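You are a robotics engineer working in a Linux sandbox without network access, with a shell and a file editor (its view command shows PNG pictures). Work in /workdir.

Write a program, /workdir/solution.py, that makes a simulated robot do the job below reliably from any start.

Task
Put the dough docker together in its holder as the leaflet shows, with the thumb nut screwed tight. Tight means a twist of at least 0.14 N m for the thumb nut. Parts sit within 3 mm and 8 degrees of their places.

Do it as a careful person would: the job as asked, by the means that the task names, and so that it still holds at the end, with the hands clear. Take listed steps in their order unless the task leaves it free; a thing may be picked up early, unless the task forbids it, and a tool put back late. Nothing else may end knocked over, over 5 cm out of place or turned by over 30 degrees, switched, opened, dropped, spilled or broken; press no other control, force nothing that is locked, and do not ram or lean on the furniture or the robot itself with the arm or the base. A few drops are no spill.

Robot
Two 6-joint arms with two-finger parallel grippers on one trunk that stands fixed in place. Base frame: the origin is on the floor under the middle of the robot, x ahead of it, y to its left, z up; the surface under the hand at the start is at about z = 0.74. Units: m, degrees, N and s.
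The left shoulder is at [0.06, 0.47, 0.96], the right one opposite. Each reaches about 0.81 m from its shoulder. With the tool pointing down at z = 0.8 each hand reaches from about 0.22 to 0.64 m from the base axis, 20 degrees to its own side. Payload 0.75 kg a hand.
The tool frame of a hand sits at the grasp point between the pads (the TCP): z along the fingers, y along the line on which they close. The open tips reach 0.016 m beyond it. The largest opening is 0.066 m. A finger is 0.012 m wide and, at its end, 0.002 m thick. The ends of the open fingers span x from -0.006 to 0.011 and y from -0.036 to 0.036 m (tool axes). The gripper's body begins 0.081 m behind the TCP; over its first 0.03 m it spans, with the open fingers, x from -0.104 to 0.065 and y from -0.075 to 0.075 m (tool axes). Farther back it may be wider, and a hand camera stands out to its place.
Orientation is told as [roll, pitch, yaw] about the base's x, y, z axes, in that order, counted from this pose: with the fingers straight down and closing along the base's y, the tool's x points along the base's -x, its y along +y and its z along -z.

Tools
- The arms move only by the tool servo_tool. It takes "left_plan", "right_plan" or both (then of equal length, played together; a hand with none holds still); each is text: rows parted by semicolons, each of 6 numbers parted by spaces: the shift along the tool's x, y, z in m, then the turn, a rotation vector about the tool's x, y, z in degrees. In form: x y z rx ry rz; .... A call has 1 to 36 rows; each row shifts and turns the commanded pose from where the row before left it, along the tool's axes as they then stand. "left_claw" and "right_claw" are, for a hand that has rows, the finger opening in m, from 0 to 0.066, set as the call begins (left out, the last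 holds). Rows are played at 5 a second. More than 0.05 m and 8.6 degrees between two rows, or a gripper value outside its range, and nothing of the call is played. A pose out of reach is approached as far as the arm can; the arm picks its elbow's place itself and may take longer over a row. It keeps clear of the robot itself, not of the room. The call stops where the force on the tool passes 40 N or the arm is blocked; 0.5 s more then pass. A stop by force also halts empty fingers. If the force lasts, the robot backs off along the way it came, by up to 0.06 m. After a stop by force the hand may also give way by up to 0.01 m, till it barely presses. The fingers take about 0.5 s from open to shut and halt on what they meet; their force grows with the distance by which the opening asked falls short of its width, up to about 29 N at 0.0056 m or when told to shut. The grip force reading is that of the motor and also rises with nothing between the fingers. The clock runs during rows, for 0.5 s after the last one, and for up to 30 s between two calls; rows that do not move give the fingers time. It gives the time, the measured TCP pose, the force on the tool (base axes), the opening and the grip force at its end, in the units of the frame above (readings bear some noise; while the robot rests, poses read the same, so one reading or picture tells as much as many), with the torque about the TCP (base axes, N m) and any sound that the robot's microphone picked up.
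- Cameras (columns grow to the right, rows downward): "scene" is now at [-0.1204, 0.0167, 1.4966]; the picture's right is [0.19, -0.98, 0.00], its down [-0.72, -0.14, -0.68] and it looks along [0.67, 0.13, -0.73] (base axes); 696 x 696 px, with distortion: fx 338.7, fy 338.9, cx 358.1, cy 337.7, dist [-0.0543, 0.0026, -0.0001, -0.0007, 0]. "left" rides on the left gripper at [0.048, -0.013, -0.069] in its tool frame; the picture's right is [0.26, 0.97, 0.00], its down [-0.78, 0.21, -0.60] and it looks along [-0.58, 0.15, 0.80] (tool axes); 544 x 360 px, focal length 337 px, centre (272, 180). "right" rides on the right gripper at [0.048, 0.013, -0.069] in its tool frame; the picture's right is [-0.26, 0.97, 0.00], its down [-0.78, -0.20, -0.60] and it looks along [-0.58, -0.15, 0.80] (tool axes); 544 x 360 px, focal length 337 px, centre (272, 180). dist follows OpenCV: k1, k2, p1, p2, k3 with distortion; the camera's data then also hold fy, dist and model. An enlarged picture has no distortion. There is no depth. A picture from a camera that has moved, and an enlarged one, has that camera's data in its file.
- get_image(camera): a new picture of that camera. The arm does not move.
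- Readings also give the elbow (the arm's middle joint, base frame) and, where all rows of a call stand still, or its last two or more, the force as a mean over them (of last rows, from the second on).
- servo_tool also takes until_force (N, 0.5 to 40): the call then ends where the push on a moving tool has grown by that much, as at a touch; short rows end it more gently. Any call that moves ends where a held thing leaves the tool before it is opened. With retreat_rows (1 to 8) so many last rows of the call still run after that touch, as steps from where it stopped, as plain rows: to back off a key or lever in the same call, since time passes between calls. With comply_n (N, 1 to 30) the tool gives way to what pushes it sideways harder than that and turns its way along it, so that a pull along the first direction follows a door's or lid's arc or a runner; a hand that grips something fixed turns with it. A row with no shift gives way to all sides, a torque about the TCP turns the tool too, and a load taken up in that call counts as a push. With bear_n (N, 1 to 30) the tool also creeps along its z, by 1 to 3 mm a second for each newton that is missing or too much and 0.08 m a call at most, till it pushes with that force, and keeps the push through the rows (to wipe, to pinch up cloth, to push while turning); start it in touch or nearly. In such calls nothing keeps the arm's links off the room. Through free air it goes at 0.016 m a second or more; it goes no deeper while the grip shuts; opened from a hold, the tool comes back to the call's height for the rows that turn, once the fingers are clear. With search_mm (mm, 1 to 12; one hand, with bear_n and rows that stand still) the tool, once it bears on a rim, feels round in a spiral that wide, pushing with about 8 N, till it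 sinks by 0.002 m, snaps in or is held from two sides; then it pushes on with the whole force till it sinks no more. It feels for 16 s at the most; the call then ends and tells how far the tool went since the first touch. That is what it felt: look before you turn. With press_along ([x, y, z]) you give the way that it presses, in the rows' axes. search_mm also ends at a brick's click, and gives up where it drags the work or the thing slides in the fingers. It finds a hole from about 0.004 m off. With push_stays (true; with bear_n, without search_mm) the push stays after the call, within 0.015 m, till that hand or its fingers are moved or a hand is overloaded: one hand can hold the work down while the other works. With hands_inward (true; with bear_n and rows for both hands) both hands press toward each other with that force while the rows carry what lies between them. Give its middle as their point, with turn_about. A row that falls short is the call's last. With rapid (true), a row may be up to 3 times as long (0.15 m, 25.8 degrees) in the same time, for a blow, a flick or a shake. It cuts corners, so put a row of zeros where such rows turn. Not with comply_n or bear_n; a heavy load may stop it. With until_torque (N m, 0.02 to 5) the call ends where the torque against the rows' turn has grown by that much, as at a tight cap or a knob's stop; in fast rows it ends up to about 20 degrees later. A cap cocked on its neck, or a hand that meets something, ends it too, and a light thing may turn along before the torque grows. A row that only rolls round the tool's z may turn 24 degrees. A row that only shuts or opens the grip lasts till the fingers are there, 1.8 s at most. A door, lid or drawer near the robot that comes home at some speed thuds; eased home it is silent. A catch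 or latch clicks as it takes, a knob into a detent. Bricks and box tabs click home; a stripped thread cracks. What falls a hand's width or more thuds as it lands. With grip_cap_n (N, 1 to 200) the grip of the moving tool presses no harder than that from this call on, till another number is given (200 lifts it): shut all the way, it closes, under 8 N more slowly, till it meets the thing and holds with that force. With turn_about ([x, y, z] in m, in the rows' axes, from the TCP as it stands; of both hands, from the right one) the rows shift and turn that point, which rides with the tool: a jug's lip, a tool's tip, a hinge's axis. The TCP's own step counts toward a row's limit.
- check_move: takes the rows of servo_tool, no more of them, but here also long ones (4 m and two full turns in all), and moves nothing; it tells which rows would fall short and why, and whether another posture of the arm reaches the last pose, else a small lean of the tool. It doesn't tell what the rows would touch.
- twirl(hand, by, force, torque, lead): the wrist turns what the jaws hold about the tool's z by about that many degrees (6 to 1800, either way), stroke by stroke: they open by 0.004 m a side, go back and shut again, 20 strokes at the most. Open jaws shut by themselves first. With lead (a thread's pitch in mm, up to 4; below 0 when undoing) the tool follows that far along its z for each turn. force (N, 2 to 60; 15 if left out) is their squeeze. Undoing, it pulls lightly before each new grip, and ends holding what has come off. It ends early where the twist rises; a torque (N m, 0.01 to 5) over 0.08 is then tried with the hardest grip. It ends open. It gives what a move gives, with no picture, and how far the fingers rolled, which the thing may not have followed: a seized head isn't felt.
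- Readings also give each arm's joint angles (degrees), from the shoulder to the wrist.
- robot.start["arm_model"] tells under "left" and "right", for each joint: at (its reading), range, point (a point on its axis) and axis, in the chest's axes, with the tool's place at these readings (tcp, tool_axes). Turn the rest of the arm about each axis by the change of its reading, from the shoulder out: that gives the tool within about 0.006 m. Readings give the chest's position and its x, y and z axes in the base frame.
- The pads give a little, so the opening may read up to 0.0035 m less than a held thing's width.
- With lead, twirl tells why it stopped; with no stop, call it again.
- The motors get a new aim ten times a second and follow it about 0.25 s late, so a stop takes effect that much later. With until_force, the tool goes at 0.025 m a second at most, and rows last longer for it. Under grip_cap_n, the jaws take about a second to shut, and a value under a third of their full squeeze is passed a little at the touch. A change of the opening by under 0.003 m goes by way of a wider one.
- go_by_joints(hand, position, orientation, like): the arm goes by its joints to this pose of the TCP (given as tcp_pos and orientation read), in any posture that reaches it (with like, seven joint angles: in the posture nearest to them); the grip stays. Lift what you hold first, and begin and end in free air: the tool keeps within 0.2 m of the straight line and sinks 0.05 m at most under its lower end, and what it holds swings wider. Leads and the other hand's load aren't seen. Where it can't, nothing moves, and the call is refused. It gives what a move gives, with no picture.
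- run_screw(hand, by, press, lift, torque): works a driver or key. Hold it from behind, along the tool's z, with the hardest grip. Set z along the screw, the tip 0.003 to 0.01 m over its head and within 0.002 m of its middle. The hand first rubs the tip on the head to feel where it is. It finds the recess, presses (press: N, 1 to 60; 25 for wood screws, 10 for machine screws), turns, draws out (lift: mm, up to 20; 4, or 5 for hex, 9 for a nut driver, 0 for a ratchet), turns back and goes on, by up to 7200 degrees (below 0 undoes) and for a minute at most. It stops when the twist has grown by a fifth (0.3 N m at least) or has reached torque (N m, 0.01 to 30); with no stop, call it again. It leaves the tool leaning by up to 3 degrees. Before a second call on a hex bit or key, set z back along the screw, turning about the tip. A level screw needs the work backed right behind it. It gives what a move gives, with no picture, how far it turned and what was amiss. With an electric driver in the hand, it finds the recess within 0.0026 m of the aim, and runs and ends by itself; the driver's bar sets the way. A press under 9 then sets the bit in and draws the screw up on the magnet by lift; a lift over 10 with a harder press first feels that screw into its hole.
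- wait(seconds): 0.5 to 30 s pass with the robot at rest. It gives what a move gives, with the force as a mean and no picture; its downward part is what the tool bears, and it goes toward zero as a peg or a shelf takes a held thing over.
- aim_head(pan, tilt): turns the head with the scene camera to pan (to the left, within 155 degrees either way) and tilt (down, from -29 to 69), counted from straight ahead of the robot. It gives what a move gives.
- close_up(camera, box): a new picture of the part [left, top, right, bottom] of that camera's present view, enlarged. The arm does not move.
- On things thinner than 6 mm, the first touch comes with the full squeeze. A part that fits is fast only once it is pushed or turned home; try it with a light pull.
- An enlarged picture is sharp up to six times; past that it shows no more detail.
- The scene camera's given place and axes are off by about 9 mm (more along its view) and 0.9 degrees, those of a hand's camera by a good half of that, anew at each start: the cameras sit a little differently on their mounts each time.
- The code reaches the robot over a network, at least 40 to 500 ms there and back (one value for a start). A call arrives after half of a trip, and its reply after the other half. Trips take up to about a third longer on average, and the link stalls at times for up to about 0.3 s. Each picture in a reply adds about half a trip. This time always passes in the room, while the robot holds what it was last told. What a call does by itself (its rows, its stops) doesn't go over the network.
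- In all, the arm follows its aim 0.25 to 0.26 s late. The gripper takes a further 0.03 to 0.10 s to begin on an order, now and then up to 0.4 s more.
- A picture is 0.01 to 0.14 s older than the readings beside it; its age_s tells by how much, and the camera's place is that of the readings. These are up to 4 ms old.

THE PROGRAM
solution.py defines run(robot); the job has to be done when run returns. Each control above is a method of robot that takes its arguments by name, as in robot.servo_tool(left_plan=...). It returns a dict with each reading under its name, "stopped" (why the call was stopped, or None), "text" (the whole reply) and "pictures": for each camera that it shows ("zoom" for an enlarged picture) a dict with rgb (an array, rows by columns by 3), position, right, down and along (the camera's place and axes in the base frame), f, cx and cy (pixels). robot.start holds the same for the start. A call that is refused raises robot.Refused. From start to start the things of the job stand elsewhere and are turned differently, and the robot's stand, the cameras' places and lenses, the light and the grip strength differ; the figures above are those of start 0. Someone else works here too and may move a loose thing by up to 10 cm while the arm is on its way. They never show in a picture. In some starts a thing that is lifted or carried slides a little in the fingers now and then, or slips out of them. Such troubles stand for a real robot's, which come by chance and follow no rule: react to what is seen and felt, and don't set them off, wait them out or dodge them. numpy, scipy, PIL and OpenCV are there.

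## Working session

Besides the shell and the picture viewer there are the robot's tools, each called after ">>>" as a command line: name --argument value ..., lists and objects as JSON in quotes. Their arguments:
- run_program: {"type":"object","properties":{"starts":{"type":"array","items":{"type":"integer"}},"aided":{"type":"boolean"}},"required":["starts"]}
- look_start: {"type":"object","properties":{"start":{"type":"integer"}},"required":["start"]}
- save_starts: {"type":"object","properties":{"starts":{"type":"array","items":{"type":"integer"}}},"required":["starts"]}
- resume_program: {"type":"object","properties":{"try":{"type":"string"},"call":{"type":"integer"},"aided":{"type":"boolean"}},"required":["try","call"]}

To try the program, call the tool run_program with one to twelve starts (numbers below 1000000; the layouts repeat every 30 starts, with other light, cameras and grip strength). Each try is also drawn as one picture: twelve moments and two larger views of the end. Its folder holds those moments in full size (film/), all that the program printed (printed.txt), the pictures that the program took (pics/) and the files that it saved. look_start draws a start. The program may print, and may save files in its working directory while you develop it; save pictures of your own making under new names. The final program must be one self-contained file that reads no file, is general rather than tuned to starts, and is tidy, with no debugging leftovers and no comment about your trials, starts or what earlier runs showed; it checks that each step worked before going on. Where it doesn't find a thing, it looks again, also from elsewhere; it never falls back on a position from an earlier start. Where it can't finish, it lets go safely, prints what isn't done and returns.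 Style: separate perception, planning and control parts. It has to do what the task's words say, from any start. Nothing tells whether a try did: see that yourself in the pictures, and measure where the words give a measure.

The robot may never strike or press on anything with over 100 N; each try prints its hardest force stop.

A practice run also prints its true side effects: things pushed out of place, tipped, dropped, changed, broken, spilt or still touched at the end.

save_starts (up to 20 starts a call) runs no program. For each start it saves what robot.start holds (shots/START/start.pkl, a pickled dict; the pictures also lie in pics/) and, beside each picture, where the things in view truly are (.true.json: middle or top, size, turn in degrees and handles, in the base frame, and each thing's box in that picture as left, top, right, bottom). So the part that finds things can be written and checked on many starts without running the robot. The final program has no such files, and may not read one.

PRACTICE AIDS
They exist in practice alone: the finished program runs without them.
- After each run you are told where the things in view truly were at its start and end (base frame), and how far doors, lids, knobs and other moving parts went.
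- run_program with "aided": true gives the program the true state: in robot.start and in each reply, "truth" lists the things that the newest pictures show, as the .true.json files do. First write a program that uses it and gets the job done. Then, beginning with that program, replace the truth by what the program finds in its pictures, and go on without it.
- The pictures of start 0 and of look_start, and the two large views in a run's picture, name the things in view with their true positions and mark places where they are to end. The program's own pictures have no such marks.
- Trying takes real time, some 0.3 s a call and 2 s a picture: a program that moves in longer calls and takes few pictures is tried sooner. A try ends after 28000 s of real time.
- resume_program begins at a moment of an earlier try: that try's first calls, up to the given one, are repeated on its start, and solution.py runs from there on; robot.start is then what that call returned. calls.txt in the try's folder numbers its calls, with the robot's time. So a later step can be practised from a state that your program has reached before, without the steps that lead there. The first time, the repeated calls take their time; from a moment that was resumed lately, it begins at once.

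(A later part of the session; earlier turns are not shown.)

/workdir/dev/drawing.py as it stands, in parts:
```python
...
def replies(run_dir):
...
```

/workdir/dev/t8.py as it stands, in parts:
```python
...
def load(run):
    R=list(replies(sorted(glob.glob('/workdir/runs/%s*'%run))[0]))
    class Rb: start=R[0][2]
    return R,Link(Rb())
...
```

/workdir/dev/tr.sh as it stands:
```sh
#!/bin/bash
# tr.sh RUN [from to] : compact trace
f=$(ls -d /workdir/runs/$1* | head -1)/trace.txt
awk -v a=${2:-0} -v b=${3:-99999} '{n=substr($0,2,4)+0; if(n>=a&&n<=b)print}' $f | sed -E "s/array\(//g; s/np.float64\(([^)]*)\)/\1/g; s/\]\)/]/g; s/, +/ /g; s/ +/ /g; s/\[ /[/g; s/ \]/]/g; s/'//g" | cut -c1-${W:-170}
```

```bash
cd /workdir && cat > dev/truths.py <<'E'
"""truths.py RUN name-part lo hi: true pose of a thing whenever it changes"""
import sys,pickle,glob
d=sorted(glob.glob('/workdir/runs/%s*'%sys.argv[1]))[0];lo,hi=int(sys.argv[3]),int(sys.argv[4]);f=open(d+'/replies.pkl','rb');last={}
for n in range(hi+1):
    try: name,a,r=pickle.load(f)
    except EOFError: break
    if n<lo or isinstance(r,str): continue
    for t in r.get('truth') or []:
        if any(w in t['name'] for w in sys.argv[2].split(',')):
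            s=str({k:v for k,v in t.items() if k not in('box','size','name')})
            if last.get(t['name'])!=s: print(n,t['name'],s)
            last[t['name']]=s
E
python3 dev/truths.py 017_start2 frame 0 700 | cut -c1-200 | tail -32; python3 dev/truths.py 017_start14 frame,nut 640 700 | cut -c1-200; cat runs/017_start14/printed.txt | head
```

```text
518 docker frame {'centre': [0.451, 0.074, 0.843], 'yaw': -91.0, 'tilt': 1, 'foot_top_z': [0.752, 0.934]}
519 docker frame {'centre': [0.451, 0.074, 0.842], 'yaw': -91.0, 'tilt': 1, 'foot_top_z': [0.752, 0.933]}
528 docker frame {'centre': [0.451, 0.074, 0.843], 'yaw': -91.0, 'tilt': 1, 'foot_top_z': [0.752, 0.933]}
529 docker frame {'centre': [0.45, 0.074, 0.842], 'yaw': -91.0, 'tilt': 1, 'foot_top_z': [0.752, 0.933]}
536 docker frame {'centre': [0.45, 0.073, 0.843], 'yaw': -91.0, 'tilt': 1, 'foot_top_z': [0.752, 0.934]}
537 docker frame {'centre': [0.45, 0.074, 0.842], 'yaw': -91.0, 'tilt': 1, 'foot_top_z': [0.752, 0.933]}
543 docker frame {'centre': [0.45, 0.074, 0.843], 'yaw': -91.0, 'tilt': 1, 'foot_top_z': [0.752, 0.933]}
544 docker frame {'centre': [0.451, 0.074, 0.842], 'yaw': -91.0, 'tilt': 1, 'foot_top_z': [0.752, 0.933]}
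552 docker frame {'centre': [0.45, 0.074, 0.843], 'yaw': -91.0, 'tilt': 1, 'foot_top_z': [0.752, 0.933]}
553 docker frame {'centre': [0.451, 0.074, 0.843], 'yaw': -91.0, 'tilt': 1, 'foot_top_z': [0.752, 0.933]}
554 docker frame {'centre': [0.451, 0.074, 0.842], 'yaw': -91.0, 'tilt': 1, 'foot_top_z': [0.752, 0.933]}
560 docker frame {'centre': [0.451, 0.074, 0.843], 'yaw': -91.0, 'tilt': 1, 'foot_top_z': [0.752, 0.934]}
561 docker frame {'centre': [0.451, 0.074, 0.842], 'yaw': -91.0, 'tilt': 1, 'foot_top_z': [0.752, 0.933]}
562 docker frame {'centre': [0.45, 0.074, 0.842], 'yaw': -91.0, 'tilt': 1, 'foot_top_z': [0.752, 0.933]}
570 docker frame {'centre': [0.45, 0.074, 0.843], 'yaw': -91.0, 'tilt': 1, 'foot_top_z': [0.752, 0.933]}
571 docker frame {'centre': [0.45, 0.074, 0.842], 'yaw': -91.0, 'tilt': 1, 'foot_top_z': [0.752, 0.933]}
590 docker frame {'centre': [0.451, 0.074, 0.842], 'yaw': -91.0, 'tilt': 1, 'foot_top_z': [0.752, 0.933]}
599 docker frame {'centre': [0.451, 0.073, 0.843], 'yaw': -90.0, 'tilt': 1, 'foot_top_z': [0.752, 0.933]}
600 docker frame {'centre': [0.451, 0.074, 0.843], 'yaw': -91.0, 'tilt': 1, 'foot_top_z': [0.752, 0.933]}
601 docker frame {'centre': [0.451, 0.074, 0.842], 'yaw': -91.0, 'tilt': 1, 'foot_top_z': [0.752, 0.933]}
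609 docker frame {'centre': [0.451, 0.073, 0.842], 'yaw': -91.0, 'tilt': 1, 'foot_top_z': [0.752, 0.933]}
610 docker frame {'centre': [0.451, 0.074, 0.843], 'yaw': -91.0, 'tilt': 1, 'foot_top_z': [0.752, 0.933]}
611 docker frame {'centre': [0.451, 0.074, 0.842], 'yaw': -91.0, 'tilt': 1, 'foot_top_z': [0.752, 0.933]}
619 docker frame {'centre': [0.451, 0.074, 0.843], 'yaw': -91.0, 'tilt': 1, 'foot_top_z': [0.752, 0.933]}
620 docker frame {'centre': [0.45, 0.075, 0.843], 'yaw': -91.0, 'tilt': 1, 'foot_top_z': [0.752, 0.933]}
621 docker frame {'centre': [0.45, 0.074, 0.842], 'yaw': -91.0, 'tilt': 1, 'foot_top_z': [0.752, 0.933]}
630 docker frame {'centre': [0.45, 0.075, 0.843], 'yaw': -91.0, 'tilt': 1, 'foot_top_z': [0.752, 0.934]}
631 docker frame {'centre': [0.45, 0.074, 0.842], 'yaw': -91.0, 'tilt': 1, 'foot_top_z': [0.752, 0.933]}
637 docker frame {'centre': [0.45, 0.074, 0.843], 'yaw': -90.0, 'tilt': 1, 'foot_top_z': [0.752, 0.933]}
638 docker frame {'centre': [0.449, 0.075, 0.843], 'yaw': -89.0, 'tilt': 1, 'foot_top_z': [0.752, 0.934]}
639 docker frame {'centre': [0.449, 0.074, 0.842], 'yaw': -89.0, 'tilt': 1, 'foot_top_z': [0.752, 0.933]}
640 docker frame {'centre': [0.449, 0.074, 0.842], 'yaw': -90.0, 'tilt': 1, 'foot_top_z': [0.752, 0.933]}
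640 thumb nut {'centre': [0.498, 0.269, 0.934], 'yaw': -102.0, 'tilt': 0, 'foot_top_z': [0.924, 0.944]}
640 docker frame {'centre': [0.5, 0.173, 0.842], 'yaw': -90.0, 'tilt': 0, 'foot_top_z': [0.752, 0.933]}
647 thumb nut {'centre': [0.499, 0.27, 0.934], 'yaw': -101.0, 'tilt': 0, 'foot_top_z': [0.924, 0.944]}
647 docker frame {'centre': [0.5, 0.174, 0.842], 'yaw': -90.0, 'tilt': 0, 'foot_top_z': [0.752, 0.933]}
648 thumb nut {'centre': [0.504, 0.269, 0.935], 'yaw': 151.0, 'tilt': 1, 'foot_top_z': [0.925, 0.945]}
648 docker frame {'centre': [0.501, 0.173, 0.843], 'yaw': -91.0, 'tilt': 1, 'foot_top_z': [0.752, 0.934]}
649 thumb nut {'centre': [0.503, 0.269, 0.934], 'yaw': 152.0, 'tilt': 1, 'foot_top_z': [0.924, 0.944]}
649 docker frame {'centre': [0.501, 0.174, 0.842], 'yaw': -90.0, 'tilt': 1, 'foot_top_z': [0.752, 0.933]}
657 thumb nut {'centre': [0.504, 0.269, 0.934], 'yaw': 151.0, 'tilt': 1, 'foot_top_z': [0.924, 0.944]}
657 docker frame {'centre': [0.501, 0.173, 0.842], 'yaw': -91.0, 'tilt': 1, 'foot_top_z': [0.752, 0.933]}
658 thumb nut {'centre': [0.496, 0.259, 0.944], 'yaw': 153.0, 'tilt': 4, 'foot_top_z': [0.933, 0.956]}
658 docker frame {'centre': [0.499, 0.169, 0.847], 'yaw': -89.0, 'tilt': 4, 'foot_top_z': [0.75, 0.944]}
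659 thumb nut {'centre': [0.499, 0.27, 0.934], 'yaw': 152.0, 'tilt': 0, 'foot_top_z': [0.924, 0.944]}
659 docker frame {'centre': [0.5, 0.174, 0.842], 'yaw': -90.0, 'tilt': 0, 'foot_top_z': [0.752, 0.933]}
665 thumb nut {'centre': [0.499, 0.27, 0.934], 'yaw': 152.0, 'tilt': 1, 'foot_top_z': [0.924, 0.944]}
665 docker frame {'centre': [0.5, 0.174, 0.842], 'yaw': -90.0, 'tilt': 1, 'foot_top_z': [0.752, 0.933]}
666 thumb nut {'centre': [0.505, 0.267, 0.936], 'yaw': 151.0, 'tilt': 2, 'foot_top_z': [0.925, 0.946]}
666 docker frame {'centre': [0.501, 0.173, 0.843], 'yaw': -91.0, 'tilt': 2, 'foot_top_z': [0.751, 0.935]}
667 thumb nut {'centre': [0.496, 0.258, 0.945], 'yaw': 153.0, 'tilt': 4, 'foot_top_z': [0.934, 0.956]}
667 docker frame {'centre': [0.499, 0.168, 0.847], 'yaw': -89.0, 'tilt': 4, 'foot_top_z': [0.75, 0.945]}
668 thumb nut {'centre': [0.499, 0.27, 0.934], 'yaw': 152.0, 'tilt': 0, 'foot_top_z': [0.924, 0.944]}
668 docker frame {'centre': [0.5, 0.175, 0.842], 'yaw': -90.0, 'tilt': 0, 'foot_top_z': [0.752, 0.933]}
```

View /workdir/runs/017_start2/film.png

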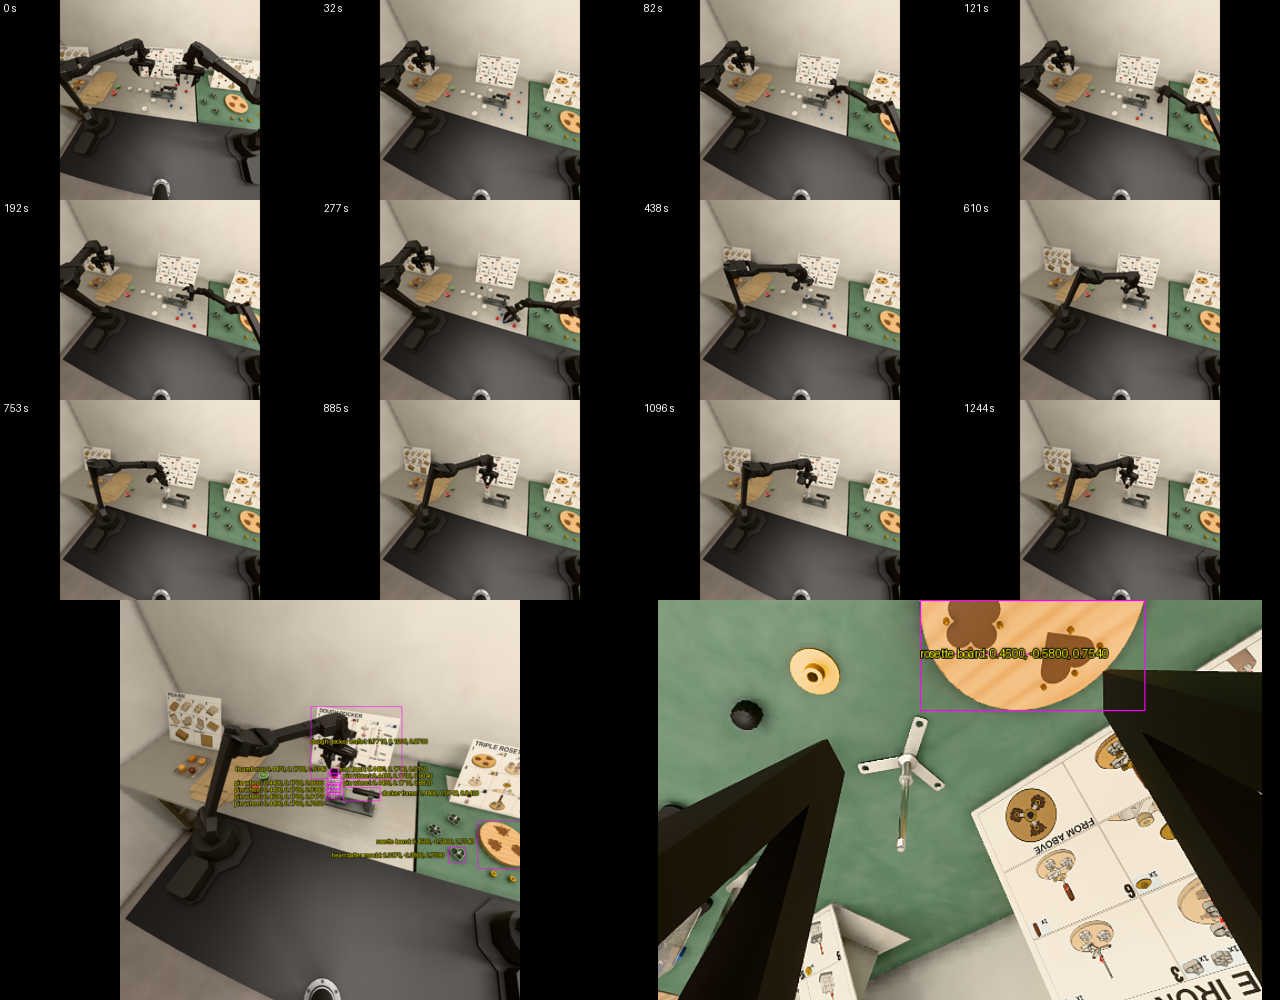

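```bash
cd /workdir && W=200 dev/tr.sh 017_start0 0 9999 | grep -n "===\|TROUBLE\|tidy\|STOP" | cut -c1-200; W=150 dev/tr.sh 017_start0 0 9999 | tail -120
```

```text
22:[23 47.8] tidy wheel spacer [375. -108. 744.9] Relay 0.5 [310. -126.3 744.9]
27:[30 61.7] TROUBLE the wheel spacer cant be made out from close by
28:[30 61.7] tidy wheel spacer [375. -108. 744.9] Relay 0.5 [310. -126.3 744.9]
31:[33 65.2] TROUBLE a wheel spacer is not where it was
32:[33 65.2] tidy end bush [594.1 -158.7 745.5] Relay 1.6 [270. -66.3 745.5]
45:[57 105.9] tidy end bush [249.4 -129.5 745.5] Relay 1.7 [250. -6.3 745.5]
57:[79 140.7] === part 0 end bush [250.8 -5.6 745.5] left heading 325.0 tilt 20.0 station 0.0 0.0 cost 0.8
72:[102 173.1] === part 1 pin wheel [507. 428.2 746.] left heading 5.0 tilt 20.0 station -0.5 0.0 cost 0.1
88:[122 202.2] === part 2 wheel spacer [323.6 277.5 744.9] left heading 25.0 tilt 20.0 station 0.0 0.0 cost 0.1
106:[144 232.4] === part 3 pin wheel [366.7 416.2 746.] left heading 0.0 tilt 20.0 station 276.7 0.0 cost 0.1
124:[168 268.5] === part 4 wheel spacer [267.2 476.6 744.9] left heading 315.0 tilt 20.0 station 0.0 0.0 cost 0.1
143:[193 304.2] === part 5 pin wheel [539.4 230.9 746.] left heading 60.0 tilt 20.0 station -6.1 0.0 cost 0.1
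162:[217 335.7] === part 6 wheel spacer [509. 56.8 744.9] left heading 90.0 tilt 20.0 station 0.0 0.0 cost 0.2
180:[241 367.8] === part 7 pin wheel [450.1 239.4 746.] left heading 50.0 tilt 25.0 station 9.6 0.0 cost 0.2
198:[264 397.2] === part 8 wheel spacer [263.1 99.2 744.9] left heading 295.0 tilt 30.0 station 255.0 0.0 cost 1.7
216:[288 432.0] === part 9 pin wheel [229.8 314.5 746.] left heading 0.0 tilt 25.0 station 14.1 0.0 cost 0.4
231:[308 463.3] === part 10 wheel spacer [324.9 -96.7 744.9] left heading 130.0 tilt 15.0 station 320.0 0.0 cost 2.4
250:[333 503.7] === part 11 pin wheel [218.3 224.9 746.] left heading 10.0 tilt 30.0 station 251.5 0.0 cost 1.2
263:[347 529.9] STOP stopped in row 23 (left hand): the held thing left the tool; the commanded pose is now the measured one F [2.8 -4.0 1.3] T [0.03 0.03 0.0]
264:[347 529.9] TROUBLE the left arm fell short: stopped in row 23 (left hand): the held thing left the tool; the commanded pose is now the measured one
265:[348 535.2] TROUBLE the pin wheel has slipped
270:[354 539.4] === part 11 pin wheel [302.3 -120.1 746.] left heading 90.0 tilt 20.0 station 112.8 0.0 cost 0.4
300:[390 584.6] TROUBLE the fingers dont get down to the pin wheel
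[243 369.4] tip 0.91 ([399.6 171.1 936.] [-2.4 -0.7 0.1] [0.7 -0.4]) {flanks: 0.96 face: 0.91 cone: 0.88}
[244 369.4] fit wheel spacer 1.0 ([-0.4 -0.4 0.1] [0.7 -0.6] -0.0) {rim: 1.0}
[244 369.4] stack 7 -0.1
[244 369.4] axle [399.8 171. 936.] [0.9 -0.2] q [-33.4 45.3 50.9 -16.7 101.6 -43.7]
[246 372.8] fit pin wheel 0.86 ([2.1 -2.2 0.4] [2.9 -1.5] 12.0) {rim: 0.93 bore: 0.97 exit: 1.0 pins: 0.75}
[247 374.9] miss [0.5 -1.9 1.2] F [-4.5 0.9 1.5]
[248 374.9] fit pin wheel 0.75 ([-1.9 1.1 0.4] [3.9 0.8] 12.5) {rim: 0.69 bore: 0.97 exit: 0.36 pins: 0.79}
[249 376.5] miss [1.7 -0. 1.5] F [-3.8 1.0 1.8]
[250 377.4] miss [0.3 0.9 -0.6] F [5.5 -1.1 10.0]
[251 378.4] eased [0.5 1.1 -0.3] [-5.6 1.2 3.9]
[252 380.6] grip pin wheel 55.0 9.5 [-5.4 2.5 2.3]
[256 386.1] fit pin wheel 0.79 ([0.3 -0. -0.4] [-0.4 -0.6] -1.3) {rim: 0.82 bore: 0.72 exit: 1.0 pins: 0.76}
[257 387.6] miss [-0.3 1.2 0.2] F [0.7 -0.8 1.4]
[258 388.6] miss [-0.2 -0. -1.4] F [0.2 -0.7 0.8]
[259 389.6] miss [0.2 -0.5 -0.8] F [-5.0 3.0 -1.3]
[261 392.1] on tip [0.6 1.2 -7.4] [-2.0 1.2 0.0] -1.1
[262 394.1] down [-0.7 0.2 -70.2] [0.8 0.2 0.9] 55.0
[264 397.2] === part 8 wheel spacer [263.1 99.2 744.9] left heading 295.0 tilt 30.0 station 255.0 0.0 cost 1.7
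[267 403.3] tip 0.91 ([398.2 170.2 934.3] [-1.5 -0.8 -1.7] [-1. 0.3]) {flanks: 0.79 face: 1.0 cone: 0.94}
[268 403.3] fit pin wheel 0.68 ([-0.6 -0.4 -0.7] [-1.4 1.3] -0.2) {rim: 0.78 pins: 0.6}
[268 403.3] stack 8 0.7
[268 403.3] axle [398.2 170.4 933.9] [-0.7 0.8] q [-52.4 44.2 55.3 24. 99. 52.6]
[270 408.0] fit wheel spacer 0.89 ([6.4 -2.9 2.5] [-0.5 -0.3] 0.0) {rim: 1.0 bore: 1.0 exit: 0.58 foot: 0.36}
[271 409.7] miss [0.4 1.6 -1.6] F [-2.2 4.6 1.8]
[272 409.7] fit wheel spacer 0.93 ([0. -1. 0.5] [-0.4 -0.5] -0.0) {rim: 1.0 bore: 1.0 exit: 0.33}
[273 410.8] miss [1.2 -0.8 -0.1] F [-2.8 4.8 0.8]
[274 411.8] miss [-0.5 1. -1.2] F [1.0 -0.5 0.4]
[275 412.7] miss [-0.6 -0.3 0.6] F [-2.8 5.2 0.5]
[276 415.3] grip wheel spacer 19.5 10.8 [-2.0 3.0 1.6]
[280 421.2] fit wheel spacer 1.0 ([1.4 -0.3 -0.9] [-0.3 0.2] -0.0) {rim: 1.0 bore: 1.0 exit: 1.0}
[281 422.7] miss [1.1 -0.3 -1.6] F [3.5 -4.9 0.2]
[282 423.6] miss [1.4 -1.6 1.2] F [0.0 1.2 -2.5]
[283 424.6] miss [-0.1 -1. -0.5] F [4.0 -4.5 0.0]
[285 427.1] on tip [0.6 -0.9 -9.4] [0.2 -0.2 1.5] 0.4
[286 428.9] down [-0.1 -0.7 -64.3] [0.9 -0.9 1.6] 19.5
[288 432.0] === part 9 pin wheel [229.8 314.5 746.] left heading 0.0 tilt 25.0 station 14.1 0.0 cost 0.4
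[291 438.4] tip 0.96 ([397.8 171.2 935.9] [-0.4 0.8 2.] [0.2 -0.4]) {flanks: 0.96 face: 1.0 cone: 0.91}
[292 438.4] fit wheel spacer 1.0 ([-0.4 -0.1 0.1] [0.2 -0.6] -0.0) {rim: 1.0}
[292 438.4] stack 9 -0.1
[292 438.4] axle [397.8 171.1 935.9] [0.4 -0.4] q [-32.9 43.7 54.3 -18.3 99.1 -47.3]
[294 442.3] fit pin wheel 0.92 ([3. -4.1 0.4] [4.6 2.1] -12.1) {rim: 0.99 bore: 0.94 exit: 0.17 pins: 0.96}
[295 444.4] miss [1.9 0. 1.2] F [-2.0 1.7 1.3]
[296 444.4] fit pin wheel 0.72 ([-4.4 -3.4 -1.6] [6. 1.7] -12.0) {rim: 0.93 bore: 0.81 exit: 0.21 pins: 0.61}
[297 446.1] miss [1.1 0.3 3.1] F [-1.1 1.7 8.3]
[298 447.1] eased [1. 0.4 2.7] [-1.8 1.8 5.4]
[299 449.3] grip pin wheel 53.8 11.0 [-2.4 3.5 7.7]
[303 455.8] fit pin wheel 0.82 ([-1.4 -0.8 1.2] [-2. -3.6] 0.4) {rim: 0.86 bore: 1.0 exit: 1.0 pins: 0.71}
[304 457.3] miss [0.7 -0.1 -0.1] F [1.5 -1.8 1.7]
[305 458.7] on tip [-0.4 -0.3 -8.5] [0.7 -0.2 1.6] 1.7
[306 460.4] down [0.8 0.5 -54.2] [1.2 -3.1 1.0] 53.8
[308 463.3] === part 10 wheel spacer [324.9 -96.7 744.9] left heading 130.0 tilt 15.0 station 320.0 0.0 cost 2.4
[310 466.4] tip 0.96 ([398. 170.8 934.9] [0.2 -0.3 -1.1] [-0.2 -0.3]) {flanks: 0.89 face: 1.0 cone: 0.97}
[311 466.4] fit pin wheel 0.78 ([0.4 0.1 -0.5] [-5.1 -0.2] 2.1) {rim: 0.85 pins: 0.72}
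[311 466.4] stack 10 0.5
[311 466.4] axle [397.7 170.8 934.7] [-2.3 -0.3] q [-41.4 43.4 52.5 -0.4 99.5 -1.1]
[313 474.4] fit wheel spacer 0.92 ([1.2 -1. 1.8] [0.4 0.3] -0.0) {rim: 1.0 bore: 1.0 exit: 0.0}
[314 476.1] miss [0.4 2.8 -2.7] F [-2.8 5.4 1.1]
[315 477.1] miss [1.1 -0.4 -0.9] F [-2.0 6.5 0.3]
[316 477.1] fit wheel spacer 0.98 ([-0.5 -1.2 0.5] [1.9 0.1] 0.0) {rim: 1.0 bore: 1.0 exit: 0.77 foot: 1.0}
[317 478.2] miss [-0.9 0.7 -1.8] F [-3.3 7.4 3.1]
[318 479.1] miss [1.8 0.1 -1.1] F [-4.2 8.2 1.0]
[319 480.1] miss [-0.7 0.1 -1.6] F [-1.9 4.6 0.3]
[321 483.6] grip wheel spacer 20.3 10.9 [-0.5 1.4 2.6]
[325 493.3] fit wheel spacer 0.99 ([1.6 -0.8 -0.1] [-2.8 -0.5] 0.0) {rim: 0.98 bore: 1.0 exit: 1.0 foot: 1.0}
[326 494.8] miss [-0.7 0.8 0.9] F [1.9 -2.3 1.6]
[327 495.7] miss [-0.1 0.6 -4.7] F [1.3 -1.3 1.4]
[328 496.7] miss [-1.4 0.3 -4.] F [-3.6 2.9 -1.1]
[330 499.2] on tip [-0.2 1.3 -9.9] [2.6 -2.8 1.9] -1.3
[331 500.8] down [0.9 -0.8 -41.9] [1.1 0.6 1.9] 20.3
[333 503.7] === part 11 pin wheel [218.3 224.9 746.] left heading 10.0 tilt 30.0 station 251.5 0.0 cost 1.2
[335 507.6] tip 0.96 ([397.1 170.3 935.2] [-0.6 -0.5 0.5] [-1.5 0.3]) {flanks: 1.0 face: 1.0 cone: 0.88}
[336 507.6] fit wheel spacer 1.0 ([0.2 -0.5 -0.8] [-1.6 0.2] 0.0) {rim: 1.0}
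[336 507.6] stack 11 0.8
[336 507.6] axle [396.9 170.4 934.7] [-1.7 0.6] q [-53. 43.1 57.1 24.4 97.2 55.2]
[338 514.5] fit pin wheel 0.89 ([3.6 -2.9 -0.6] [4.1 1.6] 0.2) {rim: 0.94 bore: 1.0 exit: 0.6 pins: 0.84}
[339 516.7] miss [-0.1 -0.6 1.] F [-1.4 2.3 2.1]
[340 516.7] fit pin wheel 0.77 ([-3.5 -2. 2.] [4.4 1.7] 0.4) {rim: 0.94 bore: 1.0 exit: 0.31 pins: 0.64}
[341 518.0] miss [0.2 -1.3 1.9] F [-3.5 5.8 6.4]
[342 518.9] miss [0.7 -1.1 1.8] F [5.4 1.0 18.8]
[343 519.9] eased [1.8 -0.9 2.6] [-1.3 0.7 -1.9]
[344 522.2] grip pin wheel 53.4 11.2 [-0.6 0.3 0.2]
[347 529.9] heard: thud
[347 529.9] STOP stopped in row 23 (left hand): the held thing left the tool; the commanded pose is now the measured one F [2.8 -4.0 1.3] T [0.03 0.03
[347 529.9] TROUBLE the left arm fell short: stopped in row 23 (left hand): the held thing left the tool; the commanded pose is now the measured one
[348 535.2] TROUBLE the pin wheel has slipped
[354 539.4] + thumb nut [312.3 -16.3 750.]
[354 539.4] + end bush [263.9 -63.6 745.5]
[354 539.4] + pin wheel [302.3 -120.1 746.]
[354 539.4] survey 0 0 0 0
[354 539.4] === part 11 pin wheel [302.3 -120.1 746.] left heading 90.0 tilt 20.0 station 112.8 0.0 cost 0.4
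[357 550.2] tip 0.84 ([395.5 171. 936.1] [-1.5 0.6 1.4] [2.1 0.1]) {flanks: 0.89 face: 1.0 cone: 0.62}
[358 550.2] fit wheel spacer 1.0 ([0.5 -0. -1.9] [1.7 0.6] 0.0) {rim: 1.0}
[358 550.2] stack 11 1.9
[358 550.2] axle [395.7 171.2 935.1] [1.5 0.4] q [-36.5 18.6 90.6 -13.6 53.6 -142.8]
[360 554.3] fit pin wheel 0.83 ([3.7 -0.2 0.1] [3.4 3.1] 9.3) {rim: 0.9 bore: 0.94 exit: 0.25 pins: 0.81}
[361 556.7] miss [4.2 -1.4 11.8] F [0.6 -1.6 1.0]
[362 557.8] miss [1.9 -0. 5.] F [-2.5 5.5 1.2]
[363 558.7] miss [0.3 -1.1 3.2] F [-2.7 5.7 2.3]
[365 559.7] fit pin wheel 0.78 ([-3. -4.4 0.2] [3.3 3.2] 9.3) {rim: 0.89 bore: 1.0 exit: 0.23 pins: 0.7}
[366 561.0] miss [4.8 -3.4 10.4] F [-1.4 3.5 1.7]
[367 562.0] miss [0.9 -3.3 5.2] F [1.0 -1.7 1.3]
[368 562.9] miss [1.2 -0.3 1.4] F [-0.2 -1.4 5.5]
[370 565.0] eased [7.7 -8.3 25.1] [-0.4 0.3 -2.0]
[371 566.0] miss [3.3 -6.3 11.1] F [2.9 -7.7 -1.4]
[372 567.0] miss [2.2 -2.9 6.7] F [0.9 -0.8 -0.2]
[373 567.9] miss [0.9 -0.5 3.8] F [-0.5 1.6 1.9]
[375 568.9] fit pin wheel 0.74 ([-0.5 -0.5 0.2] [3.8 3.3] 9.3) {rim: 0.85 bore: 0.94 exit: 0.31 pins: 0.66}
[376 570.5] miss [2.9 -5. 10.6] F [-3.8 6.1 0.8]
[377 571.4] miss [0.7 -1.7 3.4] F [-1.7 1.3 1.5]
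[378 572.4] miss [0.5 -0.9 1.6] F [0.4 -1.1 2.9]
[380 574.6] eased [1.9 -0.8 18.5] [1.0 -1.2 -2.4]
[381 575.6] miss [2.3 -3.6 6.5] F [-2.5 5.3 -0.1]
[382 576.5] miss [0.4 -0.8 2.5] F [0.4 -2.6 1.7]
[383 577.5] miss [0.1 -0.4 2.2] F [-0.6 1.4 0.3]
[384 577.5] fit pin wheel 0.79 ([-1.2 -0.6 -0.4] [2.2 0.5] 8.6) {rim: 0.86 bore: 0.97 exit: 0.77 pins: 0.67}
[385 579.1] miss [2.7 -2.4 10.3] F [-2.6 6.8 1.8]
[386 580.1] miss [0.6 -1.7 2.7] F [-2.9 7.2 0.9]
[387 581.0] miss [0.7 -1.5 1.2] F [0.9 -0.3 10.5]
[388 582.2] eased [4.9 -3.4 18.7] [1.0 -2.5 -2.6]
[390 584.6] TROUBLE the fingers dont get down to the pin wheel
```

```bash
cd /workdir && cat dev/src/10_geometry.py dev/src/24_cameras.py
```

```text
"""Assemble the dough docker on its upright axle and screw the thumb nut tight."""
import itertools
from contextlib import suppress
from dataclasses import dataclass, field, replace
from functools import cache, cached_property

import cv2
import numpy as np
from scipy.ndimage import gaussian_filter1d, maximum_filter
from scipy.spatial.transform import Rotation

# ======================================================================================
# Geometry: poses, the arms' kinematics and the shapes of the things (metres, radians)
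# ======================================================================================

MM = 0.001
DEG = np.pi / 180
EX, EY, UP = np.eye(3)
TOOL_DOWN = np.diag([-1.0, 1.0, -1.0])
HANDS = ("left", "right")
TABLE_Z = 0.74


def vec(*values):
    return np.array(values, float)


def unit(v):
    return v / (np.linalg.norm(v, axis=-1, keepdims=True) + 1e-12)


def norm(v):
    return float(np.linalg.norm(v))


def turn(rotvec):
    return cv2.Rodrigues(np.asarray(rotvec, float))[0]


def rotvec(matrix):
    return Rotation.from_matrix(matrix).as_rotvec()


def rot_axis(angle, i, j):
    matrix = np.zeros(np.shape(angle) + (3, 3)) + np.eye(3)
    matrix[..., i, i] = matrix[..., j, j] = np.cos(angle)
    matrix[..., j, i] = np.sin(angle)
    matrix[..., i, j] = -np.sin(angle)
    return matrix


def rot_z(angle):
    return rot_axis(angle, 0, 1)


def rot_y(angle):
    return rot_axis(angle, 2, 0)


def turn_between(a, b):
    """The smallest rotation that takes the unit vector a to b."""
    axis = np.cross(a, b)
    return turn(unit(axis) * np.arctan2(norm(axis), a @ b))


def angle_between(a, b):
    return float(np.arccos(np.clip(unit(a) @ unit(b), -1, 1)))


def wrap(angle, period=2 * np.pi):
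    return (angle + period / 2) % period - period / 2


def radial(angles):
    return np.stack([np.cos(angles), np.sin(angles), np.zeros_like(angles)], -1)


@dataclass(frozen=True)
class Pose:
    """A place and axes; kinematics and planning also use arrays of them."""
    p: np.ndarray
    R: np.ndarray = field(default_factory=lambda: np.eye(3))

    def __matmul__(self, other):
        return Pose(self.p + self.R @ other.p, self.R @ other.R)

    def inverse(self):
        return Pose(-self.R.T @ self.p, self.R.T)

    def out(self, points):
        """Points given in this frame, in the parent frame."""
        return points @ self.R.T + self.p

    def into(self, points):
        """Points given in the parent frame, in this frame."""
        return (points - self.p) @ self.R

    def shifted(self, shift):
        return Pose(self.p + shift, self.R)

    def turned(self, rotation, pivot):
        return Pose(pivot + rotation @ (self.p - pivot), rotation @ self.R)

    def toward(self, other, share):
        return Pose(self.p + share * (other.p - self.p), self.R @ turn(share * rotvec(self.R.T @ other.R)))

    @property
    def axis(self):
        return self.R[..., 2]

    @property
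    def yaw(self):
        return float(np.arctan2(self.R[1, 0], self.R[0, 0]))


ORIGIN = Pose(np.zeros(3))


class Kinematics:
    """Waist, shoulder, elbow and a three-joint wrist; all angles are zero with the arm straight up."""

    def __init__(self, model, chest):
        points = np.array(model["point"]) + chest
        self.shoulder = points[1]
        self.upper = norm(points[3] - points[1])
        self.fore = norm(points[5] - points[3])
        self.hand = norm(model["tcp"] + chest - points[5])

    def links(self, q):
        """The elbow, the wrist and the tool's pose."""
        plane = rot_z(q[..., 0])
        elbow = self.shoulder + self.upper * (plane @ rot_y(q[..., 1]))[..., 2]
        fore = plane @ rot_y(q[..., 1] + q[..., 2])
        wrist = elbow + self.fore * fore[..., 2]
        tool = fore @ rot_z(q[..., 3]) @ rot_y(q[..., 4]) @ rot_z(q[..., 5])
        return elbow, wrist, Pose(wrist + self.hand * tool[..., 2], tool)

    def forward(self, q):
        return self.links(q)[2]

    def inverse(self, pose):
        """Joint angles for a tool pose; the elbow comes out straight where it is out of reach."""
        w = pose.p - self.hand * pose.axis - self.shoulder
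        cosine = ((w * w).sum(-1) - self.upper ** 2 - self.fore ** 2) / (2 * self.upper * self.fore)
        elbow = np.arccos(np.clip(cosine, -1, 1))
        waist = np.arctan2(w[..., 1], w[..., 0])
        shoulder = np.arctan2(np.hypot(w[..., 0], w[..., 1]), w[..., 2]) - np.arctan2(
            self.fore * np.sin(elbow), self.upper + self.fore * np.cos(elbow))
        m = (rot_z(waist) @ rot_y(shoulder + elbow)).swapaxes(-1, -2) @ pose.R
        return np.stack([waist, shoulder, elbow, np.arctan2(m[..., 1, 2], m[..., 0, 2]),
                         np.arccos(np.clip(m[..., 2, 2], -1, 1)), np.arctan2(m[..., 2, 1], -m[..., 2, 0])], -1)


@dataclass(frozen=True)
class Solid:
    """A box, or a cylinder about its z, given by half its sizes."""
    pose: Pose
    half: np.ndarray
    round: bool = False

    @staticmethod
    def box(frame, low, high):
        return Solid(frame @ Pose((vec(*low) + high) / 2 * MM), (vec(*high) - low) / 2 * MM)

    @staticmethod
    def post(foot, radius, height):
        return Solid(Pose(foot + height / 2 * UP), vec(radius, radius, height / 2), True)

    def distance(self, points):
        gap = np.abs(self.pose.into(points))
        if self.round:
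            gap[..., 0] = gap[..., 1] = np.hypot(gap[..., 0], gap[..., 1])
        gap = (gap - self.half)[..., 1 if self.round else 0:]
        return np.sqrt((np.maximum(gap, 0) ** 2).sum(-1)) + np.minimum(gap.max(-1), 0)

    def corners(self):
        plan = radial(np.arange(12) * 30 * DEG) if self.round else vec((1, 1, 0), (1, -1, 0), (-1, 1, 0), (-1, -1, 0))
        return self.pose.out(np.vstack([plan + UP, plan - UP]) * self.half)

    @cached_property
    def bounds(self):
        return self.corners().min(0).astype(np.float32), self.corners().max(0).astype(np.float32)


@dataclass(frozen=True)
class Kind:
    """A kind of loose part. Its frame lies in its middle, with z along the bore."""
    name: str
    radius: float
    height: float
    grip_width: float
    channel: str
    period: float = 0.0


BUSH = Kind("end bush", 14 * MM, 11 * MM, 28 * MM, "red")
SPACER = Kind("wheel spacer", 10.5 * MM, 9.75 * MM, 21 * MM, "blue")
WHEEL = Kind("pin wheel", 28 * MM, 12 * MM, 34 * MM, "grey", 30 * DEG)
NUT = Kind("thumb nut", 15 * MM, 20 * MM, 29 * MM, "grey", 45 * DEG)
KINDS = (BUSH, SPACER, WHEEL, NUT)
STACK = (BUSH, WHEEL) + (SPACER, WHEEL) * 5 + (BUSH,)
ASSEMBLY = STACK + (NUT,)

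BORE_RADIUS = 4.5 * MM
HUB_RADIUS = 17 * MM
AXLE_RADIUS = 4 * MM
AXLE_TOP = 193 * MM
COLLAR_TOP = 37.5 * MM
FINGER_END = vec(1.85, 0, 16) * MM
FULL_OPENING = 66 * MM
AXLE_FACE_RADIUS = 2.9 * MM
AXLE_CONE = 2 * MM
NUT_FLUTE = 1.75 * MM
NUT_DOME = 4.3 * MM
CHAMFER = 1 * MM
LEAFLET_WIDTH, LEAFLET_HEIGHT, LEAFLET_LEAN = 0.42, 0.297, 31 * DEG


def stack_height(count):
    """How far above the table the stack ends with so many parts on it."""
    return COLLAR_TOP + sum(kind.height for kind in ASSEMBLY[:count])


def holder_solids(holder, count):
    """The holder with the frame in it and so many parts on the axle. Its x points along the handle."""
    solids = [Solid.box(holder, (-35, -35, 0), (196, 35, 11)), Solid.box(holder, (-15, -20, 0), (66, 20, 28)),
              Solid.box(holder, (155, -22, 0), (176, 22, 117)), Solid.box(holder, (48, -4, 0), (56, 4, 115)),
              Solid.box(holder, (48, -4, 107), (86, 4, 115)), Solid.post(holder.p, 8 * MM, COLLAR_TOP),
              Solid(holder @ Pose(vec(142, 0, 111) * MM, rot_y(90 * DEG)), vec(13, 13, 59) * MM, True),
              Solid.post(holder.p, AXLE_RADIUS, AXLE_TOP)]
    if count:
        radius = max(kind.radius for kind in ASSEMBLY[:count])
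        solids.append(Solid.post(holder.p + COLLAR_TOP * UP, radius, stack_height(count) - COLLAR_TOP))
    return solids


def leaflet_solid(foot):
    """The leaflet leans back from its foot, whose x points away from the robot."""
    return Solid.box(foot @ Pose(np.zeros(3), rot_y(LEAFLET_LEAN)), (-5, -215, 0), (150, 215, 305))


DECK = Solid.box(ORIGIN, (-400, -800, 0), (190, 800, 840))


@dataclass(eq=False)
class Part:
    kind: Kind
    pose: Pose

    @property
    def foot(self):
        return self.pose.p - self.kind.height / 2 * self.pose.axis

    @property
    def solid(self):
        return Solid.post(self.foot, self.kind.radius, self.kind.height)


@dataclass
class World:
    """What is known of the table: the holder, the leaflet, the loose parts and how many parts are on the axle."""
    holder: Pose = None
    leaflet: Pose = None
    parts: list = field(default_factory=list)
    count: int = 0

    @property
    def tip(self):
        return self.holder.p + AXLE_TOP * UP

    def missing(self, kind):
        """How many loose parts of that kind are still to be found."""
        return ASSEMBLY[self.count:].count(kind) - sum(part.kind is kind for part in self.parts)

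    @property
    def complete(self):
        return all(self.missing(kind) <= 0 for kind in KINDS)

    def is_new(self, part):
        return all(norm(part.pose.p - known.pose.p) > part.kind.radius + known.kind.radius for known in self.parts)

    def enter(self, parts):
        """Add those of the parts that are new and still missing."""
        for part in parts:
            if self.missing(part.kind) > 0 and self.is_new(part):
                self.parts.append(part)
                note("   +", part.kind.name, mm(part.pose.p))  #DEV

    def fixtures(self, count=None):
        return holder_solids(self.holder, self.count if count is None else count) + [leaflet_solid(self.leaflet)]

    def solids(self, without=None, count=None):
        """All that a hand has to keep clear of. Other people's things may stand to both sides of the parts."""
        if self.holder is None:
            return [Solid.box(ORIGIN, (190, -1000, 0), (1000, 1000, 950))]
        solids = self.fixtures(count) + [part.solid for part in self.parts if part is not without]
        for side in (1, -1):
            edge = max([0.28] + [side * (part.pose.p - self.holder.p)[1] for part in self.parts]) / MM + 50
            for near, gap, height in ((-400, 0, 42), (120, 150, 275)):
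                low, high = sorted((side * (edge + gap), side * 1500))
                solids.append(Solid.box(Pose(self.holder.p), (near, low, 0), (600, high, height)))
        return solids


# ---- The cameras ---------------------------------------------------------------------

RECOGNISED = 0.5


def zoom_box(view, pixel, half):
    """A box of the picture's shape that holds `half` pixels to each side of the pixel, as far as it can."""
    size = view.size * np.clip(2 * half / view.size[1], 1 / 6, 1)
    corner = np.clip(pixel - size / 2, 0, view.size - size)
    return [int(round(x)) for x in (*corner, *(corner + size))]


class SceneCamera:
    """The camera on the head. Its given place is corrected once a hand has found the holder."""

    TILE = 180

    def __init__(self, link):
        self.link = link
        self.correction = ORIGIN

    def _view(self, picture):
        return View(picture, self.correction @ View.given_pose(picture))

    def aim(self, pan):
        self.link.order("aim_head", pan=float(pan / DEG), tilt=50.0)

    def whole(self):
        return self._view(self.link.order("get_image", camera="scene")["pictures"]["scene"])

    def close(self, whole, pixel, half):
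        return self._view(self.link.order("close_up", camera="scene", box=zoom_box(whole, pixel, half))["pictures"]["zoom"])

    def tiles(self, whole, points):
        """Enlarged pictures that together show these points."""
        pixels = np.clip(whole.project(points), 0, whole.size)
        low, high = pixels.min(0), pixels.max(0)
        middles = [np.linspace(a + self.TILE / 2, b - self.TILE / 2, int(np.ceil((b - a - 40) / (self.TILE - 30))))
                   for a, b in zip(low, high)]
        return [self.close(whole, vec(*middle), self.TILE / 2) for middle in itertools.product(*middles)]


class HandCamera:
    """Places in its views are as the arm's readings have them, so they are exact relative to the fingers."""

    def __init__(self, link, arm):
        self.link, self.arm = link, arm
        self.lens = link.start["pictures"][arm.hand]
        self.given_mount = self.mount = arm.pose.inverse() @ View.given_pose(self.lens)

    def _view(self, picture):
        view = View(picture, View.given_pose(picture) @ self.given_mount.inverse() @ self.mount)
        view.tool, view.opening = view.pose @ self.mount.inverse(), self.arm.opening
        return view

    def outlook(self, tool):
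        """The camera's geometry with the tool at that pose."""
        view = View(self.lens, tool @ self.mount)
        view.tool, view.opening = tool, FULL_OPENING
        return view

    def whole(self):
        return self._view(self.link.order("get_image", camera=self.arm.hand)["pictures"][self.arm.hand])

    def close(self, point, radius):
        outlook = self.outlook(self.arm.pose)
        box = zoom_box(outlook, outlook.project(point), radius * outlook.scale(point))
        return self._view(self.link.order("close_up", camera=self.arm.hand, box=box)["pictures"]["zoom"])

    def calibrate(self):
        """Find where the camera sits on the hand from the outline of the open fingers."""
        view = self.whole()
        view.pose = self.given_mount
        shape = fingers_shape(view.opening)
        guesses = [Pose(depth * view.pose.axis) for depth in np.arange(-18, 19, 3) * MM]
        guess = slide_outline(view, shape, "shade", guesses, 20 * MM, 0.4 * MM)[0]
        fit = fit_outline([view], shape, "shade", guess, [6 * MM] * 3 + [0.006] * 3, vec(3, 2, 1, 0.7, 0.7) * MM,
                          prior=ORIGIN, pivot=view.pose.p, tolerance=0.15 * MM)
        self.mount = fit.pose.inverse() @ self.given_mount
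        return fit.support > 0.7

    def locate(self, kind, guess, doubt, yaw_known=True, hidden=None):
        """The pose of a part that lies within `doubt` of the guess, or None."""
        view, shape = self.close(guess.p, kind.radius + kind.height / 3 + doubt), part_shape(kind)
        hidden = hidden or behind_fingers

        def fitter(pose):
            return fit_outline([view], shape, kind.channel, pose, [doubt] * 3 + [0.07, 0.07, 0.2],
                               vec(2, 1.2, 0.7, 0.5, 0.5) * MM, hidden=hidden, tolerance=max(0.25 * MM, doubt / 40))

        ray = unit(guess.p - view.pose.p)
        yaws = [0] if yaw_known or not kind.period else np.arange(6) / 6 * kind.period
        guesses = [Pose(guess.p + k * doubt * ray, guess.R @ rot_z(yaw)) for k in (0, -0.6, 0.6) for yaw in yaws]
        fit = best_fit(slide_outline(view, shape, kind.channel, guesses, doubt, max(0.4 * MM, doubt / 20), hidden), fitter, 0.8)
        note("   fit", kind.name, round(fit.support, 2), fit.pose and (mm(fit.pose.p - guess.p), dg(fit.pose.axis[:2]), dg(wrap(fit.pose.yaw, kind.period or 0.001))), {k: round(v, 2) for k, v in fit.groups.items()})  #DEV
        show(kind.name[-6:], view, shape, fit.pose, hidden, "%.2f" % fit.support)  #DEV
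        return fit.pose if fit.support > RECOGNISED else None

    def locate_tip(self, guess, doubt, bare):
        """The pose of the axle's tip, which lies within `doubt` of the guess, or None."""
        view, shape = self.close(guess, 2 * AXLE_RADIUS + doubt), axle_shape(bare)

        def fitter(pose):
            return fit_outline([view], shape, "grey", pose, [doubt] * 3 + [0.05, 0.05, 0.001], vec(1, 0.6, 0.4, 0.4) * MM,
                               hidden=behind_fingers, tolerance=0.15 * MM)

        guesses = [Pose(guess + k * doubt * unit(guess - view.pose.p)) for k in (0, -0.5, 0.5)]
        fit = best_fit(slide_outline(view, shape, "grey", guesses, doubt, 0.25 * MM, behind_fingers, faint=3), fitter, 0.75)
        note("   tip", round(fit.support, 2), fit.pose and (mm(fit.pose.p), mm(fit.pose.p - guess), dg(fit.pose.axis[:2])), {k: round(v, 2) for k, v in fit.groups.items()})  #DEV
        show("tip", view, shape, fit.pose, behind_fingers, "%.2f" % fit.support)  #DEV
        return fit.pose if fit.support > RECOGNISED else None

    def locate_stack(self, tip, count):
        """The tip's pose, refined by the uppermost of so many parts on the axle; None if that one is not there."""
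        if count == 0:
            return tip
        kind, bare = ASSEMBLY[count - 1], AXLE_TOP - stack_height(count)
        drop = bare + kind.height / 2
        axle = Solid(Pose(tip.p - bare / 2 * tip.axis, tip.R), vec(6 * MM, 6 * MM, bare / 2), True)
        top = self.locate(kind, Pose(tip.p - drop * tip.axis, tip.R), 5 * MM + 0.06 * drop, False, behind(axle))
        note("   stack", count, top and mm(norm(tip.p - top.p) - drop))  #DEV
        if top is None or abs(norm(tip.p - top.p) - drop) > 8 * MM:
            return None
        axis = unit(drop * (tip.p - top.p) + 0.04 ** 2 * top.axis)
        ray = unit(tip.p - (self.arm.pose @ self.mount).p)
        return Pose(tip.p + 0.6 * ((top.p + drop * axis - tip.p) @ ray) * ray, turn_between(UP, axis))

    def trued(self, place, upright):
        """Where the readings will have a seen place once the fingers are there.

        The hand truly leans some degrees against its readings, which shows in how upright things appear.
        """
        pivot = self.arm.pose.out(FINGER_END)
        return pivot + turn_between(upright, UP) @ (place - pivot)


def behind_fingers(view, pixels):
    """Which pixels of a hand camera's view the fingers cover."""
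    covered = np.zeros(len(pixels), bool)
    for side in (1, -1) if view.tool is not None else ():
        corners = view.project(view.tool.out(finger_corners(view.opening, side)))
        covered |= inside_hull(corners, pixels, 0.4 * MM * view.scale(view.tool.p))
    return covered


def behind(solid):
    """A test for the pixels that the fingers or that solid cover."""
    def covered(view, pixels):
        return behind_fingers(view, pixels) | inside_hull(view.project(solid.corners()), pixels)
    return covered


def in_sight(view, points, solids=()):
    """Which points show in the view, with neither the fingers nor one of the solids before them."""
    pixels = view.project(points)
    clear = view.shows(pixels, 10) & (view.pose.into(points)[:, 2] > 0)
    if view.tool is not None:
        clear[clear] = ~behind_fingers(view, pixels[clear])
    for solid in solids:
        corners = solid.corners()
        if clear.any() and view.pose.into(corners)[:, 2].min() > 0:
            clear[clear] = ~inside_hull(view.project(corners), pixels[clear])
    return clear


def inside_hull(corners, pixels, margin=0.0):
    hull = cv2.convexHull(corners.astype(np.float32), clockwise=False)[:, 0]
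    along = unit(np.roll(hull, -1, 0) - hull)
    off = pixels[:, None] - hull
    return (along[:, 0] * off[..., 1] - along[:, 1] * off[..., 0] > -margin).all(1)
```

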